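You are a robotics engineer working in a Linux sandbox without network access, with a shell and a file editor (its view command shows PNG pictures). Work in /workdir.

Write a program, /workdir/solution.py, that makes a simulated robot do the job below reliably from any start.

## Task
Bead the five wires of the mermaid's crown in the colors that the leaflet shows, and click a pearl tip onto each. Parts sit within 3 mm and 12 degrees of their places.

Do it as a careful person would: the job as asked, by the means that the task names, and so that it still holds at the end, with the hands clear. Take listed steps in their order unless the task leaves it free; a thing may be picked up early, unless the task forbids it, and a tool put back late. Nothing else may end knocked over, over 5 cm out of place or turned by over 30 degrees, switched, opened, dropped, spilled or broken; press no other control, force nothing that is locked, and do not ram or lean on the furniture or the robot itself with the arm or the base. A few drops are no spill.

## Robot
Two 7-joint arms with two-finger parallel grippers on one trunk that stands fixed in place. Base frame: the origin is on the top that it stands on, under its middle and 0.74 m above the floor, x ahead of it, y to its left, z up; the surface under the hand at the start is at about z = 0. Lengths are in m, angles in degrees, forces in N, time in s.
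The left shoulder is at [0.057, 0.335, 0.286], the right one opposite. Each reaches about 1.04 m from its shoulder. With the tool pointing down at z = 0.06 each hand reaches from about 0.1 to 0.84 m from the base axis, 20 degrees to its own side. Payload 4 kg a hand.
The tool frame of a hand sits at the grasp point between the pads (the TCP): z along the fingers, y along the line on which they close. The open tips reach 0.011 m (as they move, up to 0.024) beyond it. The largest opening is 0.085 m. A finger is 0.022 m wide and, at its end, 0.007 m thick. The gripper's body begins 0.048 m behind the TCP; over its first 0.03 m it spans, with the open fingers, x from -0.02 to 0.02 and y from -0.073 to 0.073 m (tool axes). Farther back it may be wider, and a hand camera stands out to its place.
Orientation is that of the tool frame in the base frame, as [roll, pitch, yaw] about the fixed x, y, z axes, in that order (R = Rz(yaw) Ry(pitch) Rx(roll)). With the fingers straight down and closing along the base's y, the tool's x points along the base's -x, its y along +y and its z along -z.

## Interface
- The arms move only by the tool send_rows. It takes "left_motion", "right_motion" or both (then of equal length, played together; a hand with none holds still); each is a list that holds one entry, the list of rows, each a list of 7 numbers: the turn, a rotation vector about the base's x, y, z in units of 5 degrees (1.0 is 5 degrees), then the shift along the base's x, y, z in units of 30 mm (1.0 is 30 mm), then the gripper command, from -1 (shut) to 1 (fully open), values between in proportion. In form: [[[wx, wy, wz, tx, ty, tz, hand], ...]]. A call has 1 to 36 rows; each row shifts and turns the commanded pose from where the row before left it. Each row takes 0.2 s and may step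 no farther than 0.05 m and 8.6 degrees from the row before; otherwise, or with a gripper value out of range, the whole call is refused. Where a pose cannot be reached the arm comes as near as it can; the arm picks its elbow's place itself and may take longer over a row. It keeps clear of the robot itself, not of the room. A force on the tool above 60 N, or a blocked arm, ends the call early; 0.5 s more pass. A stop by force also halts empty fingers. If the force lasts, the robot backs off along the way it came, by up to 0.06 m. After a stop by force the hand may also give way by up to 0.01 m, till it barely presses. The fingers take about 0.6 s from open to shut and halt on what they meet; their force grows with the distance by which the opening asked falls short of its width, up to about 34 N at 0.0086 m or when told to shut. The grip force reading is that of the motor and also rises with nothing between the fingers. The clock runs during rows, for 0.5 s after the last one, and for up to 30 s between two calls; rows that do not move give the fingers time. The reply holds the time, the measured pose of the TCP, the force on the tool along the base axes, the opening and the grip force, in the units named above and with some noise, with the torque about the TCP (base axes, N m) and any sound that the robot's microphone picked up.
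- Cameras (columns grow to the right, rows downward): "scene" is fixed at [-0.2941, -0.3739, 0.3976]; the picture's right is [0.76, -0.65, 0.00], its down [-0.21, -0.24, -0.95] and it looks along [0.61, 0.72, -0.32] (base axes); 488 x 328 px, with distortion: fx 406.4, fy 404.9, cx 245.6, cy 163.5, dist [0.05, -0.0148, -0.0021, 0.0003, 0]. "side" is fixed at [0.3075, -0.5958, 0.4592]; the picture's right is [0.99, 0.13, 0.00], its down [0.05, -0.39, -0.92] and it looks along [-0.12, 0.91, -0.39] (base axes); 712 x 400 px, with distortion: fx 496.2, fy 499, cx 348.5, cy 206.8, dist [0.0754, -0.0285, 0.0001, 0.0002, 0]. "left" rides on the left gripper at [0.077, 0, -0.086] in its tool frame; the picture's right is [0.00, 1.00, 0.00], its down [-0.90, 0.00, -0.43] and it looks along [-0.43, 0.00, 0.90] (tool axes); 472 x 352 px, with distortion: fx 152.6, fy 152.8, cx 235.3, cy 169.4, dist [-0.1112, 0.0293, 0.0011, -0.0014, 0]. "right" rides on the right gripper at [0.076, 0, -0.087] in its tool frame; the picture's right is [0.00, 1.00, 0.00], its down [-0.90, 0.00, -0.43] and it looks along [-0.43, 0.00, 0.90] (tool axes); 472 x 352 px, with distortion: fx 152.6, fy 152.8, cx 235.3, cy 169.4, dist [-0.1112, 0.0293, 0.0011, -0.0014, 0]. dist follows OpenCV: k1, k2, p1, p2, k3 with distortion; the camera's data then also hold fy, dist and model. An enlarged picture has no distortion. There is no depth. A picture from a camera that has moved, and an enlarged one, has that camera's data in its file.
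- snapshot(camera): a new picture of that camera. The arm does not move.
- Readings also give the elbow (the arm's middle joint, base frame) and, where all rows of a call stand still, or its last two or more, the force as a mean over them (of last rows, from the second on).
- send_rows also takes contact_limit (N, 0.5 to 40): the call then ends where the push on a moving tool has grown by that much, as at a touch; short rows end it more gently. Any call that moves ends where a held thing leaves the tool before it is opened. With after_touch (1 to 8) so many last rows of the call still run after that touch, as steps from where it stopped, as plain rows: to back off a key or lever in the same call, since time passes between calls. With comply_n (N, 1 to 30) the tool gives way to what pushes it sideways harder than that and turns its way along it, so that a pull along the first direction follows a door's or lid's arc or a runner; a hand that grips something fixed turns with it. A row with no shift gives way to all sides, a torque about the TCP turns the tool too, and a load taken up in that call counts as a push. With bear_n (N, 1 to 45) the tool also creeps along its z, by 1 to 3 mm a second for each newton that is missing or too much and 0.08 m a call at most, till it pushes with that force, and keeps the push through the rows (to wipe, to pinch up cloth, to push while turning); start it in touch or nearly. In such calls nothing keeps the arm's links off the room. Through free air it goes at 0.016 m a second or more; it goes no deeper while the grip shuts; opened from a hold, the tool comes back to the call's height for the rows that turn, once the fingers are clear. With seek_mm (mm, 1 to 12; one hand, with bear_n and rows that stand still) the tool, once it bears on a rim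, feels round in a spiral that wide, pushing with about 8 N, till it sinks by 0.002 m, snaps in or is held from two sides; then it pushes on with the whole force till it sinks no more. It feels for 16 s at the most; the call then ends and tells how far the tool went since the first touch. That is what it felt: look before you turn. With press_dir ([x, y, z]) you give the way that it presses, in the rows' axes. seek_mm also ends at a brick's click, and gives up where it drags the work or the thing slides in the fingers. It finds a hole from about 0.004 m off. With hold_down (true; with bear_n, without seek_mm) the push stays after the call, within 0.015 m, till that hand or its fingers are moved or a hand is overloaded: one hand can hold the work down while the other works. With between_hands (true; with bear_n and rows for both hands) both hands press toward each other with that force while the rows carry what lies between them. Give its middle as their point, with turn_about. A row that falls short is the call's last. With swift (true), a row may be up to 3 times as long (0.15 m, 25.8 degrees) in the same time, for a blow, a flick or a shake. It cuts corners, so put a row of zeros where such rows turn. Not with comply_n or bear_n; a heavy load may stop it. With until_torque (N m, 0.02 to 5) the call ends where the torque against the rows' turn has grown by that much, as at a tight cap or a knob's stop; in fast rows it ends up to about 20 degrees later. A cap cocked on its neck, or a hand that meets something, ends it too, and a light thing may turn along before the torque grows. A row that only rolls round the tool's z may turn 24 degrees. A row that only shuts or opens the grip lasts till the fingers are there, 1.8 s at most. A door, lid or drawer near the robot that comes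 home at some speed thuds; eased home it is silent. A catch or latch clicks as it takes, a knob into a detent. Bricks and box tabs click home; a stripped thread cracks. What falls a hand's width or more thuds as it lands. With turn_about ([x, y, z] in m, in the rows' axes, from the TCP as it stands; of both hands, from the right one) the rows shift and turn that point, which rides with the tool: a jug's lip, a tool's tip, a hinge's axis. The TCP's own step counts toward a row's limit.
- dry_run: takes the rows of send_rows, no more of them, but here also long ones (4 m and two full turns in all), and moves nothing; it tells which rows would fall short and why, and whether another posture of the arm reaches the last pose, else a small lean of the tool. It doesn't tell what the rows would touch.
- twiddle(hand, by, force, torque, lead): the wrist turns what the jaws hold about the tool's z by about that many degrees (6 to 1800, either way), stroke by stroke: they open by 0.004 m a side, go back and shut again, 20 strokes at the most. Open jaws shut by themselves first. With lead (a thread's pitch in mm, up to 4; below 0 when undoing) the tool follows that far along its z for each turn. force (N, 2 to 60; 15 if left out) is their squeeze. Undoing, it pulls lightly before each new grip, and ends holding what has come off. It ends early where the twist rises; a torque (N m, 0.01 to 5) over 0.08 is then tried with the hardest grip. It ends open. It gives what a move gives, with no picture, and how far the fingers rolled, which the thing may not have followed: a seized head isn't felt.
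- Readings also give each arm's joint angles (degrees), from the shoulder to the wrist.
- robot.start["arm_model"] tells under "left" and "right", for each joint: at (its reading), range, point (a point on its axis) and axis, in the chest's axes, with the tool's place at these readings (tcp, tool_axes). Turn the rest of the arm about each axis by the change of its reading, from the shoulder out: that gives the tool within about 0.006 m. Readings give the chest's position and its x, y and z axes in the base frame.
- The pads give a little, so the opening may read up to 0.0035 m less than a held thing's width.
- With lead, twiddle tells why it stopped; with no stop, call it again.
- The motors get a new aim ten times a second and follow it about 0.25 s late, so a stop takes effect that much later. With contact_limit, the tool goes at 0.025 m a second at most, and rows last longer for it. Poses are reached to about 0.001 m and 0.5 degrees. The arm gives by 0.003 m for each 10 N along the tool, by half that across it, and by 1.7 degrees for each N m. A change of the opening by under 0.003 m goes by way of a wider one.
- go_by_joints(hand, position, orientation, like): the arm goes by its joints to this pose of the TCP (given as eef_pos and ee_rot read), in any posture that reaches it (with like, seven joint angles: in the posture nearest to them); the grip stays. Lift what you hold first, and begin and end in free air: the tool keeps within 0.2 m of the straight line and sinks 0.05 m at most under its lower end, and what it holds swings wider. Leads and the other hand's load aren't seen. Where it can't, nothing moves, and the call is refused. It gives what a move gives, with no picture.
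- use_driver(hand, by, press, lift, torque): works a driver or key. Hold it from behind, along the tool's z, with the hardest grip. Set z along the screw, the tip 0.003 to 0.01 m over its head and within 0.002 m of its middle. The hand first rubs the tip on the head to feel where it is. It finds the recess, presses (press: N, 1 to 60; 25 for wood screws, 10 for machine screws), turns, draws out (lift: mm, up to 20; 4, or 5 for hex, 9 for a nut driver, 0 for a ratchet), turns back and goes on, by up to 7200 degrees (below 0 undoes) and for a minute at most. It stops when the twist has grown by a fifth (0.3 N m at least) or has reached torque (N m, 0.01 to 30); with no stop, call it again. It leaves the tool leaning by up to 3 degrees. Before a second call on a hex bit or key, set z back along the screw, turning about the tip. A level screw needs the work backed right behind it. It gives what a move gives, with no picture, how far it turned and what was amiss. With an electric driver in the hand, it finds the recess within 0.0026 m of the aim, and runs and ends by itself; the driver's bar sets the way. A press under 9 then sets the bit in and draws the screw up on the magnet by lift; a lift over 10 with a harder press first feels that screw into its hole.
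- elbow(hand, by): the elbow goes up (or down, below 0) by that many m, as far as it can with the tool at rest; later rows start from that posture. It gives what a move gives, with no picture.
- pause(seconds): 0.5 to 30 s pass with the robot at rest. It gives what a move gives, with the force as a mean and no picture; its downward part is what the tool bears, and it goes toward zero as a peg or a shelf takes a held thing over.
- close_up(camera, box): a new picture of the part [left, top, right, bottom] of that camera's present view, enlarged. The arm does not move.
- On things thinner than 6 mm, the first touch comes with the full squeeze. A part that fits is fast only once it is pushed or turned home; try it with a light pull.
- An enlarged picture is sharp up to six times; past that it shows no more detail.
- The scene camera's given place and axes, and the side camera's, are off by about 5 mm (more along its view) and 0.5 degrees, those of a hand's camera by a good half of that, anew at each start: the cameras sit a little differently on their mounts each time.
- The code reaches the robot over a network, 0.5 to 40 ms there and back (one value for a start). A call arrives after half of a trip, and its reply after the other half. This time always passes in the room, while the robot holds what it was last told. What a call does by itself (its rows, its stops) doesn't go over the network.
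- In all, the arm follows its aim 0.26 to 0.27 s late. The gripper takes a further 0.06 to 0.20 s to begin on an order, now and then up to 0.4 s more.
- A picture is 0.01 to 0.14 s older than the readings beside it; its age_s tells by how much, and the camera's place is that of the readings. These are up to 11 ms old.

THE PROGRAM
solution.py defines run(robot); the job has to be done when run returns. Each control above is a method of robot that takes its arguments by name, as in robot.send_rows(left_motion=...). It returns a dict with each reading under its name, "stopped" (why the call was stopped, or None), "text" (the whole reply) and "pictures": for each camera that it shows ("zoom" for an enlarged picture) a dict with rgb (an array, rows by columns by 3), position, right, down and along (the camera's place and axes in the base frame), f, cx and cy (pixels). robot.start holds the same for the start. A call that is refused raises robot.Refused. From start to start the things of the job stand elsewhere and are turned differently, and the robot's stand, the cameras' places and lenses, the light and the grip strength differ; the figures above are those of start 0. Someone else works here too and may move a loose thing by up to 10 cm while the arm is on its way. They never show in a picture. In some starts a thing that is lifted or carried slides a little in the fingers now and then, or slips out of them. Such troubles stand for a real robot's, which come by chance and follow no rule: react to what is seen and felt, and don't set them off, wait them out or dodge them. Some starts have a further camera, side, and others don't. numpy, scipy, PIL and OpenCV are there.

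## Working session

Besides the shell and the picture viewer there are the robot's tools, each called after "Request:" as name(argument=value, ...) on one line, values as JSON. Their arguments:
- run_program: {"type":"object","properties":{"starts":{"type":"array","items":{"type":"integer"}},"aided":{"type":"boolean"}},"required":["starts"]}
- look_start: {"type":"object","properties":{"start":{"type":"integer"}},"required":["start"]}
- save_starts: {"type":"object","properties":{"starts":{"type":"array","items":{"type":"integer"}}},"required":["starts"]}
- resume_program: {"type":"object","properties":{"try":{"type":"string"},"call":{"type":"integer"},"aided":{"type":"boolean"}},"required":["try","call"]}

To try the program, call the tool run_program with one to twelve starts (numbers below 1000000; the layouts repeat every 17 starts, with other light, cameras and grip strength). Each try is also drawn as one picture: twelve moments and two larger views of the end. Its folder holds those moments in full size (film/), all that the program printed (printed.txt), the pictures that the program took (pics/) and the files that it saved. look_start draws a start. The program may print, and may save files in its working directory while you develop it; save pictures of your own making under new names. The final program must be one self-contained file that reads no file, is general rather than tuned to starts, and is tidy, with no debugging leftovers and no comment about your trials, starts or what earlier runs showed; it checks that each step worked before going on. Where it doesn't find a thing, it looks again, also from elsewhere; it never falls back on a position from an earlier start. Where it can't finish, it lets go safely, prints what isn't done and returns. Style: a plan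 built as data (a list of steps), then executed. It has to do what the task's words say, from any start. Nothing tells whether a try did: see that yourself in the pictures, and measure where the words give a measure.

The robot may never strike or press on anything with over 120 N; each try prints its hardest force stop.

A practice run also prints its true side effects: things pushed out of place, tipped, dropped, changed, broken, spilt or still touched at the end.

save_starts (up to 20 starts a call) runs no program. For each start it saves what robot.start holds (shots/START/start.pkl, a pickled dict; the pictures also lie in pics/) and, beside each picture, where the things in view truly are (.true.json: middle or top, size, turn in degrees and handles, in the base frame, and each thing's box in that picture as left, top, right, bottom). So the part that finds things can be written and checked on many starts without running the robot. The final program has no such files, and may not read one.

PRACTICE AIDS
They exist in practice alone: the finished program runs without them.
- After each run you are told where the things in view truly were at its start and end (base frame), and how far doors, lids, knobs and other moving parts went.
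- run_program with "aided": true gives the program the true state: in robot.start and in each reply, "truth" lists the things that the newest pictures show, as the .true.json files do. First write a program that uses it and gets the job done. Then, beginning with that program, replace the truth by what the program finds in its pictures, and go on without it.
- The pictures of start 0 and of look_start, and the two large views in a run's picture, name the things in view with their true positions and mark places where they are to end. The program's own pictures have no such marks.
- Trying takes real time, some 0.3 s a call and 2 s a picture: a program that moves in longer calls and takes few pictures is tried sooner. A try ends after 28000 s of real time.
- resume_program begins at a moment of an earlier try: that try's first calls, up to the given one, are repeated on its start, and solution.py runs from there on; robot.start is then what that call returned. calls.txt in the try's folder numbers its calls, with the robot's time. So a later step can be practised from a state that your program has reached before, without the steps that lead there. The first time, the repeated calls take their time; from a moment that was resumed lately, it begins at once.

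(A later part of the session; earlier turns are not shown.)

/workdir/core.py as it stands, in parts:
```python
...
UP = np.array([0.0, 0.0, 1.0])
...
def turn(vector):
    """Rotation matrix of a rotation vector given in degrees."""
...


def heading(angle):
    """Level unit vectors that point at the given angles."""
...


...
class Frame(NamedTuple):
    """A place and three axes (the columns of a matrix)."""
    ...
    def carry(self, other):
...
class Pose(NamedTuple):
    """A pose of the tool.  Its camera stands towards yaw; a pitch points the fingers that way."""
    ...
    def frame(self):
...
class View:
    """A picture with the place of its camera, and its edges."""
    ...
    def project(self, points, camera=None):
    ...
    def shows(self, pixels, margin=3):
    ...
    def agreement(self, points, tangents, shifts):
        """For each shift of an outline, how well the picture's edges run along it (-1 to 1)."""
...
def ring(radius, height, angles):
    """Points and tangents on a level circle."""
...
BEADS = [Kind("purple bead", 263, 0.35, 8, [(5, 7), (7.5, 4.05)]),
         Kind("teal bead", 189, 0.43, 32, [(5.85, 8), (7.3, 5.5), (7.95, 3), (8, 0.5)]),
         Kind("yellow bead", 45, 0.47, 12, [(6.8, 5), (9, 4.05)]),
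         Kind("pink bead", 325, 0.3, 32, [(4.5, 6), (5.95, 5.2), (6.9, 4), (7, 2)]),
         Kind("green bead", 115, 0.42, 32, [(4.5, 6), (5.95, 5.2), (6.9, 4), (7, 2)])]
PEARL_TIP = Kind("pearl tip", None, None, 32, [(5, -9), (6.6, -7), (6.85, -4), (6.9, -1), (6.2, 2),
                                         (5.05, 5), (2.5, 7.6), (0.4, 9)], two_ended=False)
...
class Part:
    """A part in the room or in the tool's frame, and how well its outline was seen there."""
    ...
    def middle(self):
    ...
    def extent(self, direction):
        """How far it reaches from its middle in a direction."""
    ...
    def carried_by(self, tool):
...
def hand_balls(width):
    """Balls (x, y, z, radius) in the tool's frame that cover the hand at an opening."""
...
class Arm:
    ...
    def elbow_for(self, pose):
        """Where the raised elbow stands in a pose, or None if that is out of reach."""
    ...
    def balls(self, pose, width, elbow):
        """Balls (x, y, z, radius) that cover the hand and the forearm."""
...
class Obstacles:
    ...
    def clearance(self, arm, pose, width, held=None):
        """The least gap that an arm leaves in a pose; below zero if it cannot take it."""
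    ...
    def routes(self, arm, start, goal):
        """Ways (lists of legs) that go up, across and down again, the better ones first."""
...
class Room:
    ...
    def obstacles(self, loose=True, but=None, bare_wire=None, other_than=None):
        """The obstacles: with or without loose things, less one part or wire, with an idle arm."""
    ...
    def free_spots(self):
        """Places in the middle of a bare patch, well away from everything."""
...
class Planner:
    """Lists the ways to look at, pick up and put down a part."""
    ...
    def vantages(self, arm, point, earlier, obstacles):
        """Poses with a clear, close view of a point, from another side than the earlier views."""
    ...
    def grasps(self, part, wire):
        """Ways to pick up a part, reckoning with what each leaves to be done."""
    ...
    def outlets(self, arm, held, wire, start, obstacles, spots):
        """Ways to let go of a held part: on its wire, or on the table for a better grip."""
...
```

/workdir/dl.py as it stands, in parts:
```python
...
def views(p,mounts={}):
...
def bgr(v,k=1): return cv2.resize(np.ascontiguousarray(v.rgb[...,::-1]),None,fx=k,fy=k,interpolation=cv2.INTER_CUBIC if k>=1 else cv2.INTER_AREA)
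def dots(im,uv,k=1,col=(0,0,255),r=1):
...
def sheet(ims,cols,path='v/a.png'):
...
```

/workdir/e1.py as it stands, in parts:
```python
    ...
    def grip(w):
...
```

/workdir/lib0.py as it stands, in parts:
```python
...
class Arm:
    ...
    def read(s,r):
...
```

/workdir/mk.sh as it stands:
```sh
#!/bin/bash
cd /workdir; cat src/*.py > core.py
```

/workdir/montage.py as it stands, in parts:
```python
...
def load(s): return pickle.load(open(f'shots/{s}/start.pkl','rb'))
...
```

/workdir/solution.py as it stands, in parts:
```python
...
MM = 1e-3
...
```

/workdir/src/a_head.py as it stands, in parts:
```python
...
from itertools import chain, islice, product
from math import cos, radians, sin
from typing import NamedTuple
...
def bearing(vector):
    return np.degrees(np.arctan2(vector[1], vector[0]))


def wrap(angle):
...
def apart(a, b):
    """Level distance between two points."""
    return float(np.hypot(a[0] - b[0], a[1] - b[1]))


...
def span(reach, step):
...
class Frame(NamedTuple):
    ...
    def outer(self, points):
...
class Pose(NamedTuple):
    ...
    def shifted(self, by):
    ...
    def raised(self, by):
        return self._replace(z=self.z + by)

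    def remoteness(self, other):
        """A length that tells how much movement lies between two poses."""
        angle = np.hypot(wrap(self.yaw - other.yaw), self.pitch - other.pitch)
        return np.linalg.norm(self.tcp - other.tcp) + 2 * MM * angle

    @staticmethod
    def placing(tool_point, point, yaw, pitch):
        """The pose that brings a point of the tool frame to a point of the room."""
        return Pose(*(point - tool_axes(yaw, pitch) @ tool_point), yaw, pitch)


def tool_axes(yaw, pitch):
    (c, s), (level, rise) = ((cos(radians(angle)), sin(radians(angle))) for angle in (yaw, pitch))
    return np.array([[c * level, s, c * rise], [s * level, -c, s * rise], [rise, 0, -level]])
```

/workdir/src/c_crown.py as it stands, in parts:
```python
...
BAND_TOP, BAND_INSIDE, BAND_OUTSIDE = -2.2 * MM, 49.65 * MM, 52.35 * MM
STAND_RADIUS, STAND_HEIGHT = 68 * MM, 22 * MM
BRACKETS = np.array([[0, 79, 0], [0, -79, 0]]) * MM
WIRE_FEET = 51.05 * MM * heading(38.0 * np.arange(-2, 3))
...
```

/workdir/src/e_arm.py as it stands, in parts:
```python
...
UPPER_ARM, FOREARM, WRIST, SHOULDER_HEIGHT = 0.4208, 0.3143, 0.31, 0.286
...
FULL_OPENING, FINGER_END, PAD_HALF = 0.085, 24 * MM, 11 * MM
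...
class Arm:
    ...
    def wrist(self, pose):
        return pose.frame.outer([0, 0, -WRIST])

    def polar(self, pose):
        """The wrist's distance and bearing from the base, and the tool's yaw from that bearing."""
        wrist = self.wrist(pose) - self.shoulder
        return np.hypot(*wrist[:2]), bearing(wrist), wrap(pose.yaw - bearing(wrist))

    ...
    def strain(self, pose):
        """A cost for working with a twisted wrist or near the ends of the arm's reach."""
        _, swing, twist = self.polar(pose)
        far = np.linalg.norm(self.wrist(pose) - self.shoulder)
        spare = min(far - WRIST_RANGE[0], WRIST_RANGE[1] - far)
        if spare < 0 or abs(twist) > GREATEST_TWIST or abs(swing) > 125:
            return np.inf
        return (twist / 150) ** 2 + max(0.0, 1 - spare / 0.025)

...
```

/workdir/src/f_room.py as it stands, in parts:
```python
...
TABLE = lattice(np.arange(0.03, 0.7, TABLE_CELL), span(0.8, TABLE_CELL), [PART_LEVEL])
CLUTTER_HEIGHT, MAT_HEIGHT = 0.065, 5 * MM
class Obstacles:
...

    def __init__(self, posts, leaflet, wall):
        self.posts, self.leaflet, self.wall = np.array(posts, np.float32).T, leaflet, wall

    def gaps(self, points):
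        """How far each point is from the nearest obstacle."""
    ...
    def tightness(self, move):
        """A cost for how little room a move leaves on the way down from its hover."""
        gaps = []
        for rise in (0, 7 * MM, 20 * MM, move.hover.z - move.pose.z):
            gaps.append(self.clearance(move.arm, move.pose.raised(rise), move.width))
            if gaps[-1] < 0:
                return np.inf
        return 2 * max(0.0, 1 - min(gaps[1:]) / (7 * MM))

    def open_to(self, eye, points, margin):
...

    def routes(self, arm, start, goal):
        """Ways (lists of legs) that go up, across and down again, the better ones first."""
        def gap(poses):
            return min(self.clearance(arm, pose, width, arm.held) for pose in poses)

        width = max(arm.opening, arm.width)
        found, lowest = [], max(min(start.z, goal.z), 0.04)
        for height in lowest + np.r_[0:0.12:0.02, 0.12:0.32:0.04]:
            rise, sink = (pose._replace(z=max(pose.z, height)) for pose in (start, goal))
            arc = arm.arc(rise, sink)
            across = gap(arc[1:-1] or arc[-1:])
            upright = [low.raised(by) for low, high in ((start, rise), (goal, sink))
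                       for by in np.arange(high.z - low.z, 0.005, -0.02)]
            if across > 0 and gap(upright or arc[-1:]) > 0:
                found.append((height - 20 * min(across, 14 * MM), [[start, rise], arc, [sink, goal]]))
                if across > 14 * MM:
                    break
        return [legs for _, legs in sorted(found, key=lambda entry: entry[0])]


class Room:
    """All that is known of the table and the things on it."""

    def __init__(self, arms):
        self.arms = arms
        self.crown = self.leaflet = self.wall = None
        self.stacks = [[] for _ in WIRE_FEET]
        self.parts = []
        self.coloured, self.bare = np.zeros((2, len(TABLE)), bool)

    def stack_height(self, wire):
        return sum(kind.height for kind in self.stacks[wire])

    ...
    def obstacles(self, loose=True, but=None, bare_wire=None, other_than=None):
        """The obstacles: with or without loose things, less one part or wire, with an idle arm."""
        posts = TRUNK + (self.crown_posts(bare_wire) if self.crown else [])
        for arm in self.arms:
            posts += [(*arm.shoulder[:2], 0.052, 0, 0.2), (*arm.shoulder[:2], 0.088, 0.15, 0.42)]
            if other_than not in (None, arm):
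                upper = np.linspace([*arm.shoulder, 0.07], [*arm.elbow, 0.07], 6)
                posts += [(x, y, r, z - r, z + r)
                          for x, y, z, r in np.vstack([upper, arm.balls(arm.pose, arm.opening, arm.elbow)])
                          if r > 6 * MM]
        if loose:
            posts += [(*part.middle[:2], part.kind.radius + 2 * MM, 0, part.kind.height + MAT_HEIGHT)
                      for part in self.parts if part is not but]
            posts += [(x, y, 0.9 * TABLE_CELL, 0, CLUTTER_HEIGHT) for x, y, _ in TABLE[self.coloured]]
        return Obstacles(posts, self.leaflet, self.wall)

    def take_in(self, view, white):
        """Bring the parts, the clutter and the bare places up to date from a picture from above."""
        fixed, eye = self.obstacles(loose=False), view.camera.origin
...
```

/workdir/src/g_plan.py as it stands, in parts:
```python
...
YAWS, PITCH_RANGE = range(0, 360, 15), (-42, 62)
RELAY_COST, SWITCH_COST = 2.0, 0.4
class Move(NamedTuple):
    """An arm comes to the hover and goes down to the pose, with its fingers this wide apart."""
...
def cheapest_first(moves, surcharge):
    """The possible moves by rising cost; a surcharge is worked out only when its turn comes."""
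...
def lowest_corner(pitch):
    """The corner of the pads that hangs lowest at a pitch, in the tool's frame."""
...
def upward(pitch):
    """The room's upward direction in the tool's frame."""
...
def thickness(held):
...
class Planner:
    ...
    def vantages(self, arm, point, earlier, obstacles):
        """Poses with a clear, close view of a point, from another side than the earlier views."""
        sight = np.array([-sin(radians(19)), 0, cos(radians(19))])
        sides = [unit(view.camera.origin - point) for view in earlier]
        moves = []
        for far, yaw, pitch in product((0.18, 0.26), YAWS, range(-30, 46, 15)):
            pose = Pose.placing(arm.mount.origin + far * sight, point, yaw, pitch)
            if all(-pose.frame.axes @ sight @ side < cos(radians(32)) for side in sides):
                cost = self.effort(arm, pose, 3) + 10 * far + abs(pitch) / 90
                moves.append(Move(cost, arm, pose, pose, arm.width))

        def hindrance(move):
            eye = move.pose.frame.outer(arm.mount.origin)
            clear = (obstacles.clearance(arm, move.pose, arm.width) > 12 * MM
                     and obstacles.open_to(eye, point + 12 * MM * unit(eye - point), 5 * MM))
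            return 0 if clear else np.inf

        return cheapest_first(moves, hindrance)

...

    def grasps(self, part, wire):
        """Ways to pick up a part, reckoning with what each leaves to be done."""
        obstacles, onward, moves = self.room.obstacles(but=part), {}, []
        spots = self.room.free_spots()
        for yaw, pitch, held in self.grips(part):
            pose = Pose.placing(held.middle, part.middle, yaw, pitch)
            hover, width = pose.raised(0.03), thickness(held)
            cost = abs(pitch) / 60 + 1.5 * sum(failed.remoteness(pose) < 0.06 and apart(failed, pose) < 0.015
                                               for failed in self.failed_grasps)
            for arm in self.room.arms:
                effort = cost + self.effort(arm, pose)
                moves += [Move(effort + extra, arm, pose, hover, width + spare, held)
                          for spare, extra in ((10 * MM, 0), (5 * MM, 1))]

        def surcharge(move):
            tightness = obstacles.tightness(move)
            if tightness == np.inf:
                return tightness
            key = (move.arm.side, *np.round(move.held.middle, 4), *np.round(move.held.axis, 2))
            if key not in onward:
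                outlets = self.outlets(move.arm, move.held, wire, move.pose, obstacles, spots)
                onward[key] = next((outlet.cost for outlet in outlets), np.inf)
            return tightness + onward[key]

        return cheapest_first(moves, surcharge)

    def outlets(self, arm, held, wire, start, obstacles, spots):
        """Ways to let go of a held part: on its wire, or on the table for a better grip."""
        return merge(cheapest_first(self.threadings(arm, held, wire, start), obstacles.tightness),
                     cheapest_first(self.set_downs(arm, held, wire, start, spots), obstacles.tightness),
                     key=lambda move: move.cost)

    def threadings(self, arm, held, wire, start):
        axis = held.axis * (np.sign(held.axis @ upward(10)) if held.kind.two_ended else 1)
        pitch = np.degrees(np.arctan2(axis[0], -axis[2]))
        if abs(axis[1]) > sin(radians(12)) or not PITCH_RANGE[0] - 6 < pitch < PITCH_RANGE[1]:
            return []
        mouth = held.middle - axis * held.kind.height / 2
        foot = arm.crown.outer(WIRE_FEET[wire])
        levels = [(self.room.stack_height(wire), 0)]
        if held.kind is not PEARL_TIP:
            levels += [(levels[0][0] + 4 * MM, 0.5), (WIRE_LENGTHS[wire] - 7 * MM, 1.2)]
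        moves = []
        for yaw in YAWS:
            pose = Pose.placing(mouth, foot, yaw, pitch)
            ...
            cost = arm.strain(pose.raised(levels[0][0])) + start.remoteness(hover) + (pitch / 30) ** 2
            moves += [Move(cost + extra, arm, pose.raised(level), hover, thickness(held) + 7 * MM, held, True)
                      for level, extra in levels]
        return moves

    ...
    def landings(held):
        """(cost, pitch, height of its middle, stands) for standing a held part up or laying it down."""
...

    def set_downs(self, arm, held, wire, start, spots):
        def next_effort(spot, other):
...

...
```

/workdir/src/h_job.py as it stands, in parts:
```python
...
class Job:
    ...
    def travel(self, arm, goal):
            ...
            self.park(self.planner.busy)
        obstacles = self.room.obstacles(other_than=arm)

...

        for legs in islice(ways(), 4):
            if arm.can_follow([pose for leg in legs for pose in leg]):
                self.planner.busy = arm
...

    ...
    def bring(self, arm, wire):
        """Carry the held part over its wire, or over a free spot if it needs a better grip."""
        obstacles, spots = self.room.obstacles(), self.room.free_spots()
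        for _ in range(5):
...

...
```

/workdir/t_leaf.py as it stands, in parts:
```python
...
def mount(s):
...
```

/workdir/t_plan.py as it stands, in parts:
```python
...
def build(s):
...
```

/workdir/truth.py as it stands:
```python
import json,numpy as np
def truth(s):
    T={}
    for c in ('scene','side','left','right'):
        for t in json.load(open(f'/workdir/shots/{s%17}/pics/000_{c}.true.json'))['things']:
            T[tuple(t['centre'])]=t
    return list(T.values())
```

View /workdir/v/a.png

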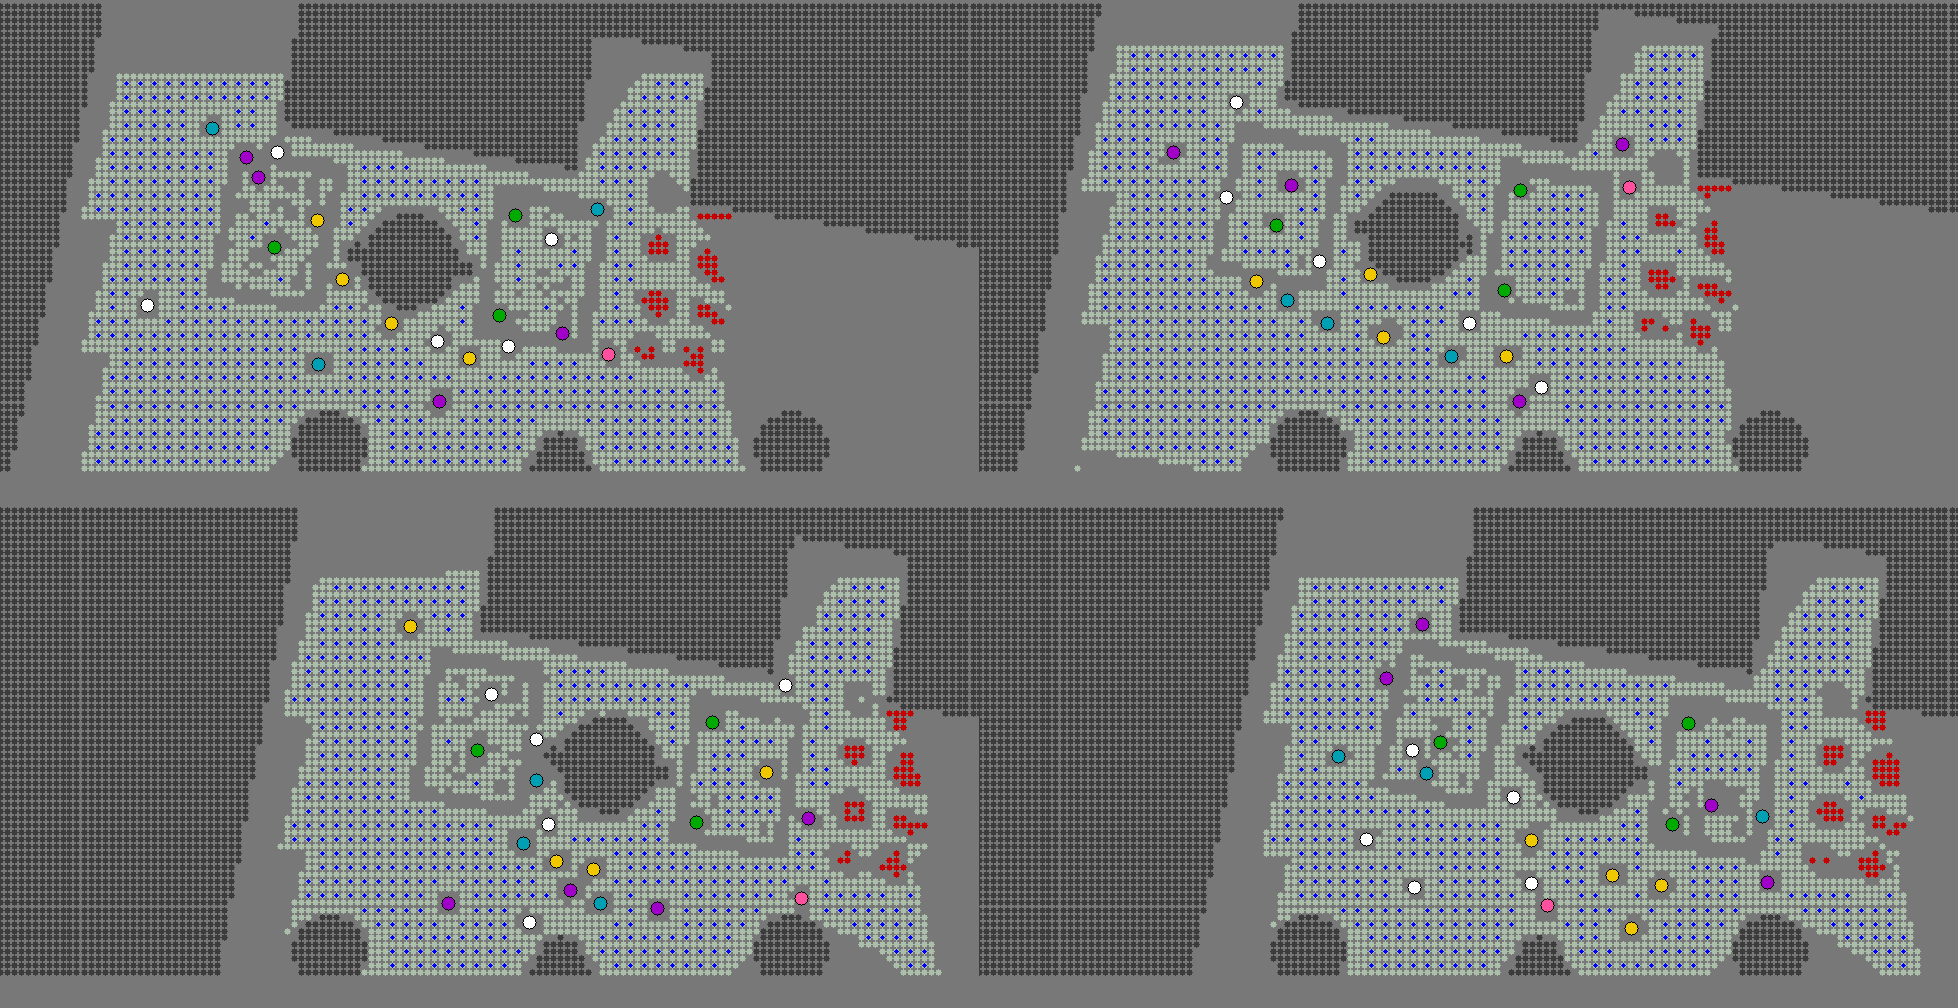

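```bash
cd /workdir
cat > t_plan2.py <<'E'
from t_plan import *
import core
K={k.name:k for k in BEADS+[PEARL_TIP]}
PAT=[(0,0),(1,1),(2,2),(3,1),(4,0),(1,2),(2,1),(3,2),(1,0),(2,2),(3,0),(2,3)]
PAT=[(w,BEADS[k]) for w,k in PAT]+[(w,PEARL_TIP) for w in range(5)]
rng=np.random.default_rng(int(sys.argv[1]))
base={'A':build(0),'B':build(4),'3':build(3)}
def goto(room,a,pose):
    r=room.obstacles().routes(a,a.pose,pose); a.pose=pose; a.opening=a.width; return bool(r)
for s in map(int,sys.argv[2:]) if len(sys.argv)>2 else range(17):
    room=base['3' if s==3 else 'B' if s in(4,5,7,13,14) else 'A']; room.stacks=[[] for _ in range(5)]; P=Planner(room)
    room.parts=[p for p in room.parts if p.kind.name[:2]=='gr']+[Part(K[t['name']],Frame(np.array(t['centre']),turn(t['tilt']*heading(rng.uniform(0,360))) if t['tilt']>8 else np.eye(3))) for t in truth(s) if t['name'] in K]
    out=[]; t0=time.time()
    for w,k in PAT:
        c=[p for p in room.parts if p.kind is k]
        if not c: room.stacks[w].append(k); continue
        part=c[0]; o=f'{k.name[:2]}'
        for it in range(4):
            g=next(P.grasps(part,w),None)
            if not g: o+=f'!NOGRASP{part.middle[:2]}'; room.parts.remove(part); break
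            a=g.arm; a.held=None; a.width=g.width
            if P.busy is not a: a.pose=Pose(0.4,0.26 if a.side=='left' else -0.33,0.66,0,45)
            P.busy=a; V=[]
            for n in range(2):
                m=next(P.vantages(a,part.middle,V,room.obstacles(but=part)),None)
                if not m: o+='!NOVANT'; break
                if not goto(room,a,m.pose): o+='!R1'
                v=Rb(); v.camera=m.pose.frame.carry(a.mount); V.append(v)
            if not goto(room,a,g.hover): o+='!R2'
            room.parts.remove(part); a.held=g.held
            m=next(P.outlets(a,g.held,w,g.hover,room.obstacles(),room.free_spots()))
            if not goto(room,a,m.hover): o+='!R3'
            o+=f'{a.side[0].upper()}{g.pose.pitch:.0f}'+('' if m.onto_wire else f'>{m.pose.pitch:.0f}T{g.held.carried_by(m.pose.frame).tilt:.0f}>')+(f'({g.cost:.1f})' if g.cost>3 else '')
            a.held=None
            if m.onto_wire: break
            q=g.held.carried_by(m.pose.frame); part=Part(k,Frame(q.middle*[1,1,0]+UP*k.height/2,np.eye(3)) if q.tilt<30 else q.frame); room.parts.append(part)
        room.stacks[w].append(k); out.append(o)
    print(s,f'{time.time()-t0:.0f}s',' '.join(out),flush=True)
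E
(python t_plan2.py 0 0 1 2 3 4 5 6 7 8 > v/p1.txt 2>&1 & python t_plan2.py 0 9 10 11 12 13 14 15 16 > v/p2.txt 2>&1; wait); cat v/p1.txt v/p2.txt
```

```text
Still running in the background as job /tmp/bash_jobs.1000/b08a7afdc969 (pid 3048).
```

```bash
cd /workdir && kill -- -$(cat /tmp/bash_jobs.1000/b08a7afdc969/pid); cat v/p1.txt v/p2.txt; timeout 200 python -m cProfile -s cumtime t_plan2.py 0 10 2>&1 | grep -v "^$" | head -32 | cut -c1-170
```

```text
0 202s puR0 teR-24 yeR16 teL-8 puL0 yeR0 teR0 yeR0 puL-8 yeR0 puL0 piL-8 peL0 peR0 peR0 peR-15>62T11>(4.1)R0
1 158s puR0 teL-20>62T6>(5.6)L-8 yeR0 teL-8 puL0 ye!R2R-8 teR0 yeR20 puL-8 yeR0 puR0 piR0 peL0 peL-8 peR0 peR0
2 50s puL0 teL-8 yeR0 teR0 puR0 ye!R1!R1R-16 teR0 yeR-24 puR16 yeR0 puL0 piL-8 peL-16 peL-40 peL-8 peL0
3 51s puL-8 teR0 yeR0 teR0 puR0 yeR15 teR8 yeR0 puL0 yeR0 puL0 piL0 peL0 peL-8 peL0 peL0
4 40s puL0 teL0 yeR0 teR0 puL-16 yeL-8 teL0 yeL0 puL0 yeL0 puR0 piR0 peR8 peR0 peR0 peL0
5 32s puR0 teR0 yeL-8 teL0 puL0 yeR0 teR0 yeR0 puR0 yeR-24 puR0 piR0 peR0 peR0 peR0 peR-8
9 276s puR0 teR-8 yeR0 teR0 puR-8 yeL-8 teR0 yeR-30 puL-8 yeR20 puR8 piL60(3.5) peL0 peL-16 peL-40 peR0
10 57s puR0 teL-8 yeR0 teL-8 puL0 yeL-8 teL-16 yeL0 puR16 yeR0 piR8 peL0 pe!R2R0 peL-8 peL0 peL-8
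11 44s puR0 teL-8 yeR-8 teR8 puR0 yeL-8 teR0 yeR0 puL-16 yeR0 pu!R2R0 piR0 pe!R3R-8 peL-8 peL-8 peL0
12 92s puR0 teL-8 yeR0 teR8 puR0 ye!NOGRASP[0.28  0.279] teR-8 yeR0 puL-8 yeR10 puR0 piR0 peL-8 peL-8 peL-8 pe!R3R-8
13 36s pu!R3L-40(6.2) teL-8 yeL-24 teL0 puL0 yeL0 teL0 yeL0 puL0 yeL8 pu!R3R-8 piR0 peR8 peR0 peR0 peR0
10 67s puR0 teL-8 yeR0 teL-8 puL0 yeL-8 teL-16 yeL0 puR16 yeR0 piR8 peL0 pe!R2R0 peL-8 peL0 peL-8
         32833556 function calls (32530061 primitive calls) in 80.403 seconds
   Ordered by: cumulative time
   ncalls  tottime  percall  cumtime  percall filename:lineno(function)
    383/1    0.010    0.000   81.326   81.326 {built-in method builtins.exec}
        1    0.045    0.045   81.326   81.326 t_plan2.py:1(<module>)
      140    0.007    0.000   54.550    0.390 core.py:1075(outlets)
  554/429    0.001    0.000   53.524    0.125 {built-in method builtins.next}
  656/160    0.129    0.000   53.513    0.334 core.py:965(cheapest_first)
      140    1.350    0.010   53.485    0.382 core.py:1115(set_downs)
     1138    0.025    0.000   53.113    0.047 core.py:1063(surcharge)
469661/181659    0.392    0.000   37.777    0.000 {built-in method builtins.min}
   378354    3.218    0.000   36.443    0.000 core.py:684(strain)
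   213444    0.223    0.000   34.379    0.000 core.py:1122(<genexpr>)
   142296    1.595    0.000   34.157    0.000 core.py:1116(next_effort)
   147676    0.725    0.000   32.864    0.000 {built-in method builtins.sum}
   775811    1.299    0.000   20.848    0.000 core.py:664(wrist)
   378764    3.984    0.000   18.503    0.000 core.py:667(polar)
   800666    1.829    0.000   14.468    0.000 core.py:97(frame)
        3    0.001    0.000   13.155    4.385 t_plan.py:15(build)
   915868    3.427    0.000   11.343    0.000 core.py:118(tool_axes)
       36    0.113    0.003    9.310    0.259 core.py:920(take_in)
     9384    0.359    0.000    8.359    0.001 core.py:832(clearance)
       36    0.045    0.001    7.219    0.201 core.py:492(spot_parts)
   946605    5.655    0.000    6.757    0.000 core.py:67(outer)
   482902    3.043    0.000    5.838    0.000 _linalg.py:2623(norm)
  1051529    5.536    0.000    5.536    0.000 core.py:36(bearing)
     1861    0.048    0.000    5.262    0.003 core.py:844(tightness)
      113    0.900    0.008    5.069    0.045 core.py:133(__init__)
  2747604    2.894    0.000    5.065    0.000 core.py:119(<genexpr>)
     9787    2.110    0.000    4.562    0.000 core.py:813(gaps)
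  2018097    4.413    0.000    4.413    0.000 {built-in method numpy.array}
```

```bash
cd /workdir && python - <<'E'
from t_leaf import *
store=pickle.load(open('v/leaf.pkl','rb'))
ims=[]
for s in (4,7):
    V,A,C=views(f'runs/009_start{s}',{'left':mount(s)}); c=store[s][0]*[1,1,0]
    CV=[v for v in V if v.side=='left' and v.pose.z<0.25]
    R=[]
    for r in np.arange(58,76,0.5):
        for z in np.arange(0,34,1.0):
            p,t=ring(r*MM,z*MM,np.arange(0,360,3.)); R.append((np.mean([v.agreement(p+c,t,np.zeros((1,3)))[0] for v in CV]),r,z))
    R.sort(reverse=True); print([(round(float(a),2),float(b),float(z)) for a,b,z in R[:10]])
    if s==4:
        for v in (CV[0],CV[2],CV[3]):
            im=cv2.convertScaleAbs(bgr(v,1.35),alpha=1.5)
            for r,z,col in ((68,22,(0,0,255)),(68,0,(255,0,0))): dots(im,v.project(ring(r*MM,z*MM,np.arange(0,360,6.))[0]+c),1.35,col)
            ims.append(im)
sheet(ims,3)
E
```

```text
[(0.6, 67.5, 17.0), (0.59, 67.5, 18.0), (0.59, 68.0, 16.0), (0.58, 67.0, 18.0), (0.58, 67.5, 16.0), (0.58, 68.0, 17.0), (0.58, 67.0, 19.0), (0.57, 67.0, 17.0), (0.57, 68.0, 15.0), (0.56, 67.5, 19.0)]
[(0.66, 67.5, 17.0), (0.65, 67.5, 18.0), (0.65, 67.0, 18.0), (0.65, 67.5, 16.0), (0.64, 68.0, 16.0), (0.64, 67.0, 17.0), (0.64, 68.0, 17.0), (0.64, 67.0, 19.0), (0.63, 68.0, 15.0), (0.62, 67.5, 19.0)]
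```

View /workdir/v/a.png

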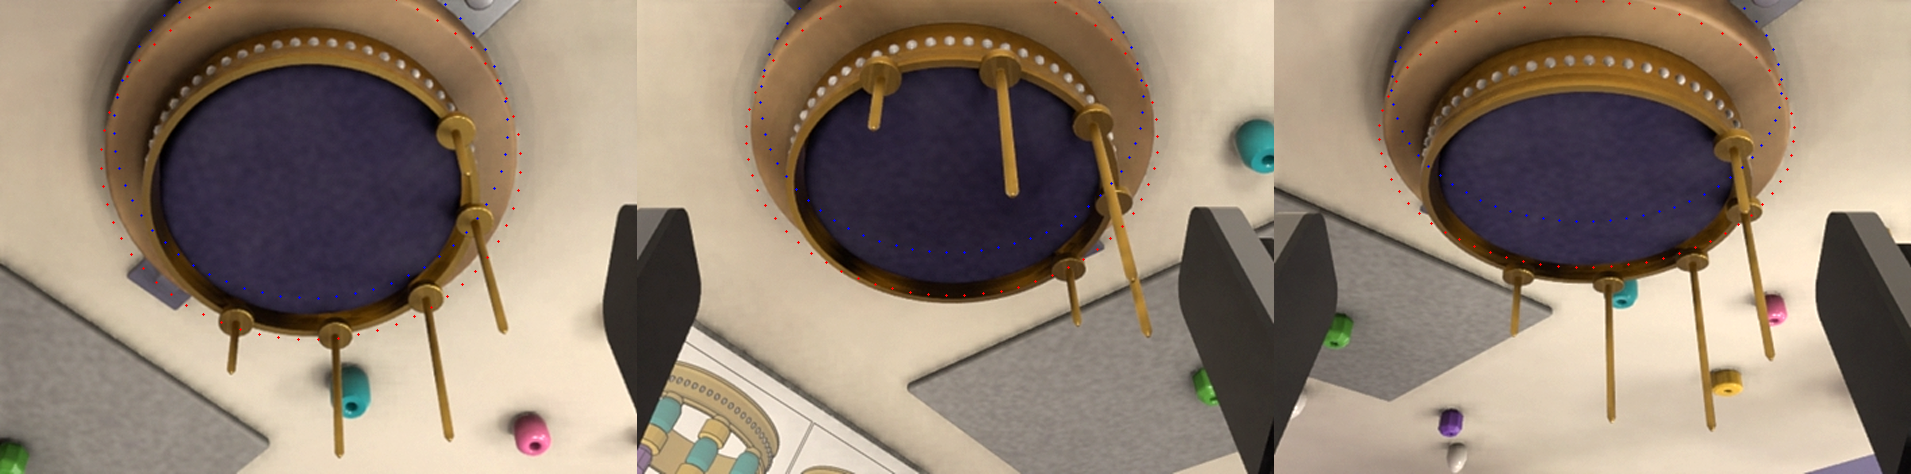

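```bash
cd /workdir && python - <<'E'
def sub(p,*pairs):
    s=open(p).read()
    for a,b in zip(pairs[::2],pairs[1::2]):
        assert a in s,(p,a); s=s.replace(a,b)
    open(p,'w').write(s)
open('ed.py','w').write('''def sub(p,*pairs):
    p='/workdir/src/'+p; s=open(p).read()
    for a,b in zip(pairs[::2],pairs[1::2]):
        assert a in s,(p,a); s=s.replace(a,b)
    open(p,'w').write(s)
def between(p,a,b,new):
    p='/workdir/src/'+p; s=open(p).read(); i=s.index(a); j=s.index(b,i) if b else len(s); open(p,'w').write(s[:i]+new+s[j:])
''')
from ed import *
sub('c_crown.py','68 * MM, 22 * MM','67.5 * MM, 20 * MM')
sub('a_head.py','from math import cos, radians, sin','from math import atan2, cos, degrees, hypot, radians, sin',
 'return np.degrees(np.arctan2(vector[1], vector[0]))','return degrees(atan2(vector[1], vector[0]))',
 'return float(np.hypot(a[0] - b[0], a[1] - b[1]))','return hypot(a[0] - b[0], a[1] - b[1])',
 '''        angle = np.hypot(wrap(self.yaw - other.yaw), self.pitch - other.pitch)
        return np.linalg.norm(self.tcp - other.tcp) + 2 * MM * angle''','''        angle = hypot(wrap(self.yaw - other.yaw), self.pitch - other.pitch)
        return hypot(apart(self, other), self.z - other.z) + 2 * MM * angle''',
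 '''    (c, s), (level, rise) = ((cos(radians(angle)), sin(radians(angle))) for angle in (yaw, pitch))
''','''    c, s, level, rise = cos(radians(yaw)), sin(radians(yaw)), cos(radians(pitch)), sin(radians(pitch))
''','def tool_axes','@lru_cache(maxsize=4096)\ndef tool_axes')
sub('e_arm.py','''        return pose.frame.outer([0, 0, -WRIST])
''','''        return pose.tcp - WRIST * tool_axes(pose.yaw, pose.pitch)[:, 2]
''','''        wrist = self.wrist(pose) - self.shoulder
        return np.hypot(*wrist[:2]), bearing(wrist), wrap(pose.yaw - bearing(wrist))''','''        wrist = self.wrist(pose) - self.shoulder
        return hypot(*wrist[:2]), bearing(wrist), wrap(pose.yaw - bearing(wrist))''',
'''        _, swing, twist = self.polar(pose)
        far = np.linalg.norm(self.wrist(pose) - self.shoulder)
''','''        wrist = (self.wrist(pose) - self.shoulder).tolist()
        far, swing = hypot(*wrist), bearing(wrist)
        twist = wrap(pose.yaw - swing)
''')
sub('g_plan.py','''        spots = self.room.free_spots()
        for yaw''','''        spots = self.resting_places(wire, part.middle)
        for yaw''')
between('g_plan.py','    def outlets','    def threadings','''    def outlets(self, arm, held, wire, start, obstacles, spots):
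        """Ways to let go of a held part: on its wire, or on the table for a better grip."""
        dear = []
        threadings = cheapest_first(self.threadings(arm, held, wire, start), obstacles.tightness)
        for move in threadings:
            if move.cost > RELAY_COST:
                dear = [move]
                break
            yield move
        set_downs = cheapest_first(self.set_downs(arm, held, start, spots), obstacles.tightness)
        yield from merge(chain(dear, threadings), set_downs, key=lambda move: move.cost)

''')
between('g_plan.py','    def set_downs',None,'''    def resting_places(self, wire, near):
        """(cost, place) for a choice of free spots from which an upright hand can serve a wire."""
        def effort(spot, arm):
            places = (spot + 0.025 * UP, arm.crown.outer(WIRE_FEET[wire]) + 0.03 * UP)
            return sum(arm.strain(Pose(*place, bearing(place - arm.shoulder), 0)) for place in places)

        rated = [(2 * apart(spot, near) + 2 * apart(spot, self.room.crown.origin)
                  + min(effort(spot, arm) for arm in self.room.arms), spot) for spot in self.room.free_spots()]
        chosen = []
        for cost, spot in sorted(rated, key=lambda entry: entry[0]):
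            if len(chosen) < 20 and all(apart(spot, other) > 0.045 for _, other in chosen):
                chosen.append((cost, spot))
        return chosen

    def set_downs(self, arm, held, start, spots):
        moves, width = [], thickness(held) + 10 * MM
        for (extra, pitch, height, stands), (cost, spot), yaw in product(self.landings(held), spots, YAWS[::2]):
            pose = Pose.placing(held.middle, spot + height * UP, yaw, pitch)
            cost += RELAY_COST + extra + arm.strain(pose) + start.remoteness(pose)
            if not stands:
                again = Pose(*pose.tcp, bearing(pose.frame.axes @ held.axis), -15)
                cost += 2 * min(other.strain(again) for other in self.room.arms)
            moves.append(Move(cost, arm, pose, pose.raised(0.03), width, held))
        return moves
''')
between('g_plan.py','    @staticmethod\n    def grips','    def grasps','''    @staticmethod
    def grips(part):
        """(cost, yaw, pitch, how the part would lie in the tool's frame) for the ways to take it."""
        upright = part.tilt < 8
        turns = (0, 180, 90, 270) if part.tilt > 60 else (0, 180)
        yaws = YAWS if upright else bearing(part.axis) + np.array(turns)
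        reach = part.extent(-UP) - (2 * MM if upright else 1.2 * MM)
        for pitch in range(-40, 41, 8) if upright else range(-40, 61, 5):
            corner, up = lowest_corner(pitch), upward(pitch)
            usual = -np.clip(0.35 * pitch, -8.5, 8.5) * MM
            for x in {usual, *span(6 * MM, 6 * MM if upright else 3 * MM)}:
                depth = (reach - (x - corner[0]) * up[0]) / -up[2]
                cost = abs(pitch) / 60 + abs(x - usual) / (8 * MM if upright else 40 * MM)
                for yaw in yaws if depth > 1.5 * MM else ():
                    axes = turn([0, 0, yaw]) if upright else part.frame.axes
                    frame = Frame(np.array([x, 0, FINGER_END - depth]), tool_axes(yaw, pitch).T @ axes)
                    yield cost, yaw, pitch, Part(part.kind, frame)

''')
sub('g_plan.py','for yaw, pitch, held in self.grips(part):','for cost, yaw, pitch, held in self.grips(part):','cost = abs(pitch) / 60 + 1.5 * sum(failed.remoteness(pose) < 0.06 and apart(failed, pose) < 0.015\n                                               for failed in self.failed_grasps)','cost += 1.5 * sum(failed.remoteness(pose) < 0.05 for failed in self.failed_grasps)',
'''        moves = []
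        for yaw in YAWS:
            pose = Pose.placing(mouth''','''        moves, width = [], thickness(held) + 7 * MM
        for yaw in YAWS:
            pose = Pose.placing(mouth''','hover, thickness(held) + 7 * MM, held, True)','hover, width, held, True)')
sub('h_job.py','self.room.obstacles(), self.room.free_spots()','self.room.obstacles(), self.planner.resting_places(wire, arm.pose)')
E
./mk.sh; sed -i 's/room.obstacles(),room.free_spots()/room.obstacles(),P.resting_places(w,g.hover)/' t_plan2.py
python - <<'E'
s=open('/workdir/t_plan2.py').read()
s=s.replace("r=room.obstacles().routes(a,a.pose,pose); ","""O=room.obstacles(); r=O.routes(a,a.pose,pose)
    if not r: print('   noroute',a.side,np.round(a.pose,3),np.round(pose,3),np.round(a.polar(a.pose),2),np.round(a.polar(pose),2),[round(O.clearance(a,p,max(a.width,a.opening),a.held)*1e3,1) for p in (a.pose,a.pose.raised(.02),pose,pose.raised(.02))])
    """)
open('/workdir/t_plan2.py','w').write(s)
E
(timeout 500 python t_plan2.py 0 0 1 2 3 4 5 6 7 8 > v/p1.txt 2>&1 & timeout 500 python t_plan2.py 0 9 10 11 12 13 14 15 16 > v/p2.txt 2>&1; wait); cat v/p1.txt v/p2.txt | sed 's/np.float64//g'
```

```text
0 23s puR0 teR-24 yeR16 teL-8 puL0 yeR0 teR0 yeR0 puL-8 yeR0 puL0 piL-8 peL0 peR0 peR0 peR-15>62T11>(4.3)R0
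   noroute right [ 0.169  0.237  0.124 75.    45.   ] [  0.196   0.341   0.057 315.     -8.   ] [ 0.36 81.64 -6.64] [   0.66   75.4  -120.4 ] [(14.4), (14.4), (10.8), (2.2)]
1 20s puR0 teL-20>62T6>(5.8)L-8 yeR0 teL-8 puL0 ye!R2R-8 teR0 yeR20 puL-8 yeR0 puR0 piR0 peL0 peL-8 peR0 peR0
   noroute right [  0.306   0.168   0.097 105.      0.   ] [  0.192   0.328   0.053 105.     45.   ] [ 0.56 63.7  41.3 ] [ 0.48 67.03 37.97] [(14.4), (16.3), (18.9), (16.6)]
   noroute right [  0.192   0.328   0.053 105.     45.   ] [  0.196   0.383   0.087 330.    -30.   ] [ 0.48 67.03 37.97] [  0.69  66.93 -96.93] [(18.9), (16.6), (23.8), (21.6)]
2 13s puL0 teL-8 yeR0 teR0 puR0 ye!R1!R1R-16 teR0 yeR-24 puR16 yeR0 puL0 piL-8 peL-16 peL-40 peL-8 peL0
   noroute right [ 0.255  0.187  0.052 45.    45.   ] [  0.302   0.243   0.056 135.      0.   ] [  0.36  83.68 -38.68] [ 0.62 67.13 67.87] [(16.3), (16.9), (16.6), (20.1)]
3 11s puL-8 teR0 yeR0 teR0 puR0 yeR15 teR8 yeR0 puL0 ye!R2R0 puL0 piL0 peL0 peL-8 peL0 peL0
4 11s puL0 teL0 yeR0 teR0 puL-16 yeL-8 teL0 yeL0 puL0 yeL0 puR0 piR0 peR8 peR0 peR0 peL0
5 9s puR0 teR0 yeL-8 teL0 puL0 yeR0 teR0 yeR0 puR0 yeR-24 puR0 piR0 peR0 peR0 peR0 peR-8
   noroute right [ 0.212  0.318  0.056 75.     0.   ] [ 0.291  0.253  0.123 75.     0.   ] [ 0.67 76.8  -1.8 ] [ 0.63 68.34  6.66] [(6.5), (-1.8), (6.0), (26.0)]
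   noroute right [ 0.208  0.226  0.055 60.    45.   ] [  0.243   0.289   0.056 105.      0.   ] [  0.37  84.07 -24.07] [ 0.65 73.53 31.47] [(14.4), (17.2), (14.2), (21.2)]
   noroute right [  0.1     0.201   0.057 345.     -8.   ] [ 0.322  0.266  0.098 30.    -8.   ] [  0.53  81.1  -96.1 ] [  0.69  64.17 -34.17] [(8.5), (-3.8), (8.0), (21.4)]
6 13s puR0 teL-8 yeR0 teL-8 puL-8 yeL-24 teR0 yeR0 pu!R3R0 yeR-8 pu!R2R0 piR-32 pe!R3R-8 peL-8 peL-8 peL0
   noroute left [   0.318    0.04     0.056 -157.223   45.   ] [  0.297  -0.101   0.119 330.    -43.   ] [   0.5   -24.02 -133.2 ] [  0.68 -51.97  21.97] [(21.4), (27.5), (7.0), -1000.0]
7 38s puL8 teL0 yeL0 te!R3L45(4.4) puL0 yeL0 teL0 yeL0 puR0 yeR-8 puL0 pi!NOGRASP[ 0.137 -0.348] peL-16 peL0 peL0>4T90>(6.0)L-15>62T13>(4.1)L0 peR0
8 12s puL-8 teR-16 yeL-32(3.1) teL-16 puL0 yeR-16 teR0 yeR0 puL-8 yeR0 puL0 piL-8 peR0 peL-24 peR0 peR16
9 29s puR0 teR-8 yeR0 teR0 puR-8 yeL-8 teR0 yeR-30 puL-8 yeR20 puR8 piL60(3.6) peL0 peL-16 peL-40 peR0
   noroute right [ 0.207  0.228  0.057 60.    45.   ] [  0.242   0.291   0.056 105.      0.   ] [  0.37  84.26 -24.26] [ 0.65 73.67 31.33] [(13.6), (16.6), (10.6), (20.3)]
10 13s puR0 teL-8 yeR0 teL-8 puL0 yeL-8 teL-16 yeL0 puR16 yeR0 piR8 peL0 pe!R2R0 peL-8 peL0 peL-8
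   noroute right [ 0.207  0.23   0.055 60.    45.   ] [  0.242   0.293   0.056 105.      0.   ] [  0.37  84.29 -24.29] [ 0.65 73.72 31.28] [(13.2), (16.0), (14.2), (20.4)]
   noroute right [ 0.192  0.295  0.057 45.    -8.   ] [ 0.322  0.266  0.098 30.    -8.   ] [  0.68  76.09 -31.09] [  0.69  64.17 -34.17] [(9.5), (-3.8), (8.0), (21.4)]
11 11s puR0 teL-8 yeR-8 teR8 puR0 yeL-8 teR0 yeR0 puL-16 yeR0 pu!R2R0 piR0 pe!R3R-8 peL-8 peL-8 peL0
   noroute right [ 0.196  0.305  0.057 60.    -8.   ] [ 0.282  0.19   0.124 75.    -8.   ] [  0.69  76.82 -16.82] [ 0.61 67.51  7.49] [(7.6), (-6.9), (8.0), (20.0)]
12 13s puR0 teL-8 yeR0 teR8 puR0 yeR0 teR-8 yeR0 puL-8 yeR10 puR0 piR0 peL-8 peL-8 peL-8 pe!R3R-8
   noroute left [  0.172  -0.367   0.057  60.    -40.   ] [  0.331  -0.019   0.098 345.    -40.   ] [  0.57 -68.05 128.05] [  0.61 -40.85  25.85] [(2.4), (2.7), (6.0), (21.2)]
   noroute right [ 0.194  0.271  0.057 60.    -8.   ] [ 0.282 -0.092  0.124 60.    -8.   ] [  0.66  76.3  -16.3 ] [ 0.37 48.55 11.45] [(11.1), (-5.8), (6.0), (26.0)]
13 10s pu!R3L-40(6.0) teL-8 yeL-24 teL0 puL0 yeL0 teL0 yeL0 puL0 yeL8 pu!R3R-8 piR0 peR8 peR0 peR0 peR0
14 20s puL-32(3.2) teL0 yeL0 teL0 puL0 yeL0 teL0 yeL0 puL0 yeL0 puR60(3.3) piR-8 peR0 peR0 peR0 peR0
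   noroute right [ 0.205  0.268  0.056 75.     0.   ] [ 0.276  0.223  0.131 75.     0.   ] [ 0.62 76.37 -1.37] [ 0.59 68.69  6.31] [(11.7), (1.7), (4.0), (24.0)]
15 13s puL0 teL-8 ye!R3R0 teR-8 puR0 yeL-8 teR0 yeR0 puR8 yeL-16 puL-16 piR0 peL0 peR0 peR8 peR0
16 21s puR0 teR8 yeR0 teL-8 puL-8 yeL-8 teR0 yeR-8 puR0 yeR0 puL0 piL-40 peL-30>0T88>(7.1)L-20>62T6>(4.6)L0 peL-8 peR0 peR-8
```

```bash
cd /workdir && python - <<'E'
from ed import *
sub('f_room.py','''    def routes(self, arm, start, goal):
        """Ways (lists of legs) that go up, across and down again, the better ones first."""
''','''    def hops(self, arm, start, goal):
        """Ways (lists of legs) that go up, across and down again, the better ones first."""
''','''        return [legs for _, legs in sorted(found, key=lambda entry: entry[0])]
''','''        return [legs for _, legs in sorted(found, key=lambda entry: entry[0])]

    def routes(self, arm, goal):
        """Ways from where an arm stands to a goal: in one hop, or in two by a pose between them."""
        start = arm.pose
        yield from self.hops(arm, start, goal)[:2]
        swing = (arm.polar(start)[1] + arm.polar(goal)[1]) / 2
        stops = [pose.shifted(0.06 * heading(way)) for pose in (start, goal) for way in (0, 60, -60)]
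        stops += [Pose(*arm.shoulder[:2] + far * heading(share * swing)[:2], z, share * swing, 0)
                  for z, share, far in product((0.2, 0.32), (0.8, 0.4), (0.4, 0.52))]
        for stop in stops:
            if self.clearance(arm, stop, arm.width, arm.held) > 0.01 and arm.strain(stop) < np.inf:
                for out in self.hops(arm, start, stop)[:1]:
                    yield from (out + back for back in self.hops(arm, stop, goal)[:1])
''','''        return 2 * max(0.0, 1 - min(gaps[1:]) / (7 * MM))
''','''        above = self.clearance(move.arm, move.pose._replace(z=0.14), move.width)
        return 2 * max(0.0, 1 - min(gaps[1:]) / (7 * MM)) + np.clip(1 - above / 0.02, 0, 1)
''','''    def __init__(self, posts, leaflet, wall):
        self.posts, self.leaflet, self.wall = np.array(posts, np.float32).T, leaflet, wall
''','''    def __init__(self, posts, leaflet, wall):
        self.posts, self.leaflet, self.wall = np.array(posts, np.float32).T, leaflet, wall
''','''TABLE[self.coloured]]
''','''TABLE[self.coloured]]
            if self.bare.any():
                beyond = TABLE[self.bare & (TABLE[:, 0] > 0.15), 1].min() - 1.0
                posts.append((self.crown.origin[0], beyond, 1.02, 0, CLUTTER_HEIGHT))
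''')
between('h_job.py','        obstacles = self.room.obstacles(other_than=arm)','            if arm.can_follow','''        for legs in islice(self.room.obstacles(other_than=arm).routes(arm, goal), 4):
''')
E
./mk.sh; sed -i 's/r=O.routes(a,a.pose,pose)/r=next(O.routes(a,pose),None)/' t_plan2.py
cat > t_dbg.py <<'E'
from t_plan import *
room=build(7); P=Planner(room); part=[p for p in room.parts if p.kind.name[:2]=='pi'][0]; print(part.middle)
part.frame=Frame(part.middle*[1,1,0]+UP*.006,np.eye(3))
room.parts=[p for p in room.parts if p.kind.name[:2] in('pi','pe','gr')]
O=room.obstacles(but=part); a=room.arms[1]
for c,yaw,pitch,held in P.grips(part):
    pose=Pose.placing(held.middle,part.middle,yaw,pitch)
    if a.strain(pose)<9 and c<.7 and yaw%30==0:
        b=a.balls(pose,.024,a.elbow_for(pose)); g=O.gaps(b[:,:3])-b[:,3]; print(yaw,pitch,round(a.strain(pose),1),[round(O.clearance(a,pose.raised(u),.024)*1e3) for u in (0,.03,.1)],hand_balls(.024)[np.argmin(g)]*1e3)
g=next(P.grasps(part,2),None); print(g and (g.cost,g.arm.side,np.round(g.pose,3)))
E
python t_dbg.py | sed 's/np.float64//g'
```

```text
[ 0.1358 -0.3446  0.008 ]
0 -40 0.0 [-20, 4, -3] [  0.  48. -56.  27.]
30 -40 0.5 [0, -2, -21] [  0.  48. -56.  27.]
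300 -40 0.8 [-23, -11, -22] [  80.    0. -100.   30.]
330 -40 0.1 [-38, -12, -7] [  80.    0. -100.   30.]
None
```

```bash
cd /workdir && python - <<'E'
from dl import *
ims=[]
for s,cam,side in ((0,'side','left'),(0,'scene','left'),(4,'scene','left'),(4,'side','left'),(7,'side','left'),(7,'scene','right')):
    st=pickle.load(open(f'shots/{s}/start.pkl','rb'))
    if cam not in st['pictures']: continue
    v=View(st['pictures'][cam]); b=np.append(st['arm_model'][side]['point'][0][:2],0)
    u=v.project(b+UP*.2)
    if not v.shows(u): continue
    k=3; im=cv2.convertScaleAbs(bgr(v,k),alpha=1.5)
    side_dir=heading(bearing(b-v.camera.origin)+90)
    for r,col in ((.046,(0,255,0)),(.07,(0,255,255)),(.088,(0,0,255))):
        dots(im,v.project(np.array([b+UP*z+sg*r*side_dir for z in np.arange(0,.41,.05) for sg in (-1,1)])),k,col,2)
    ims.append(cv2.getRectSubPix(im,(460,760),tuple((u*k).tolist()))); print(s,cam,st[side+'_joint angles'][:2],round(bearing(b-v.camera.origin)))
sheet(ims[:4],4)
E
```

```text
0 side [-31.2, 23.6] 105
0 scene [-31.2, 23.6] 63
4 scene [32.6, 24.1] 96
7 side [33.9, 43.1] 52
7 scene [21.7, 12.4] 56
```

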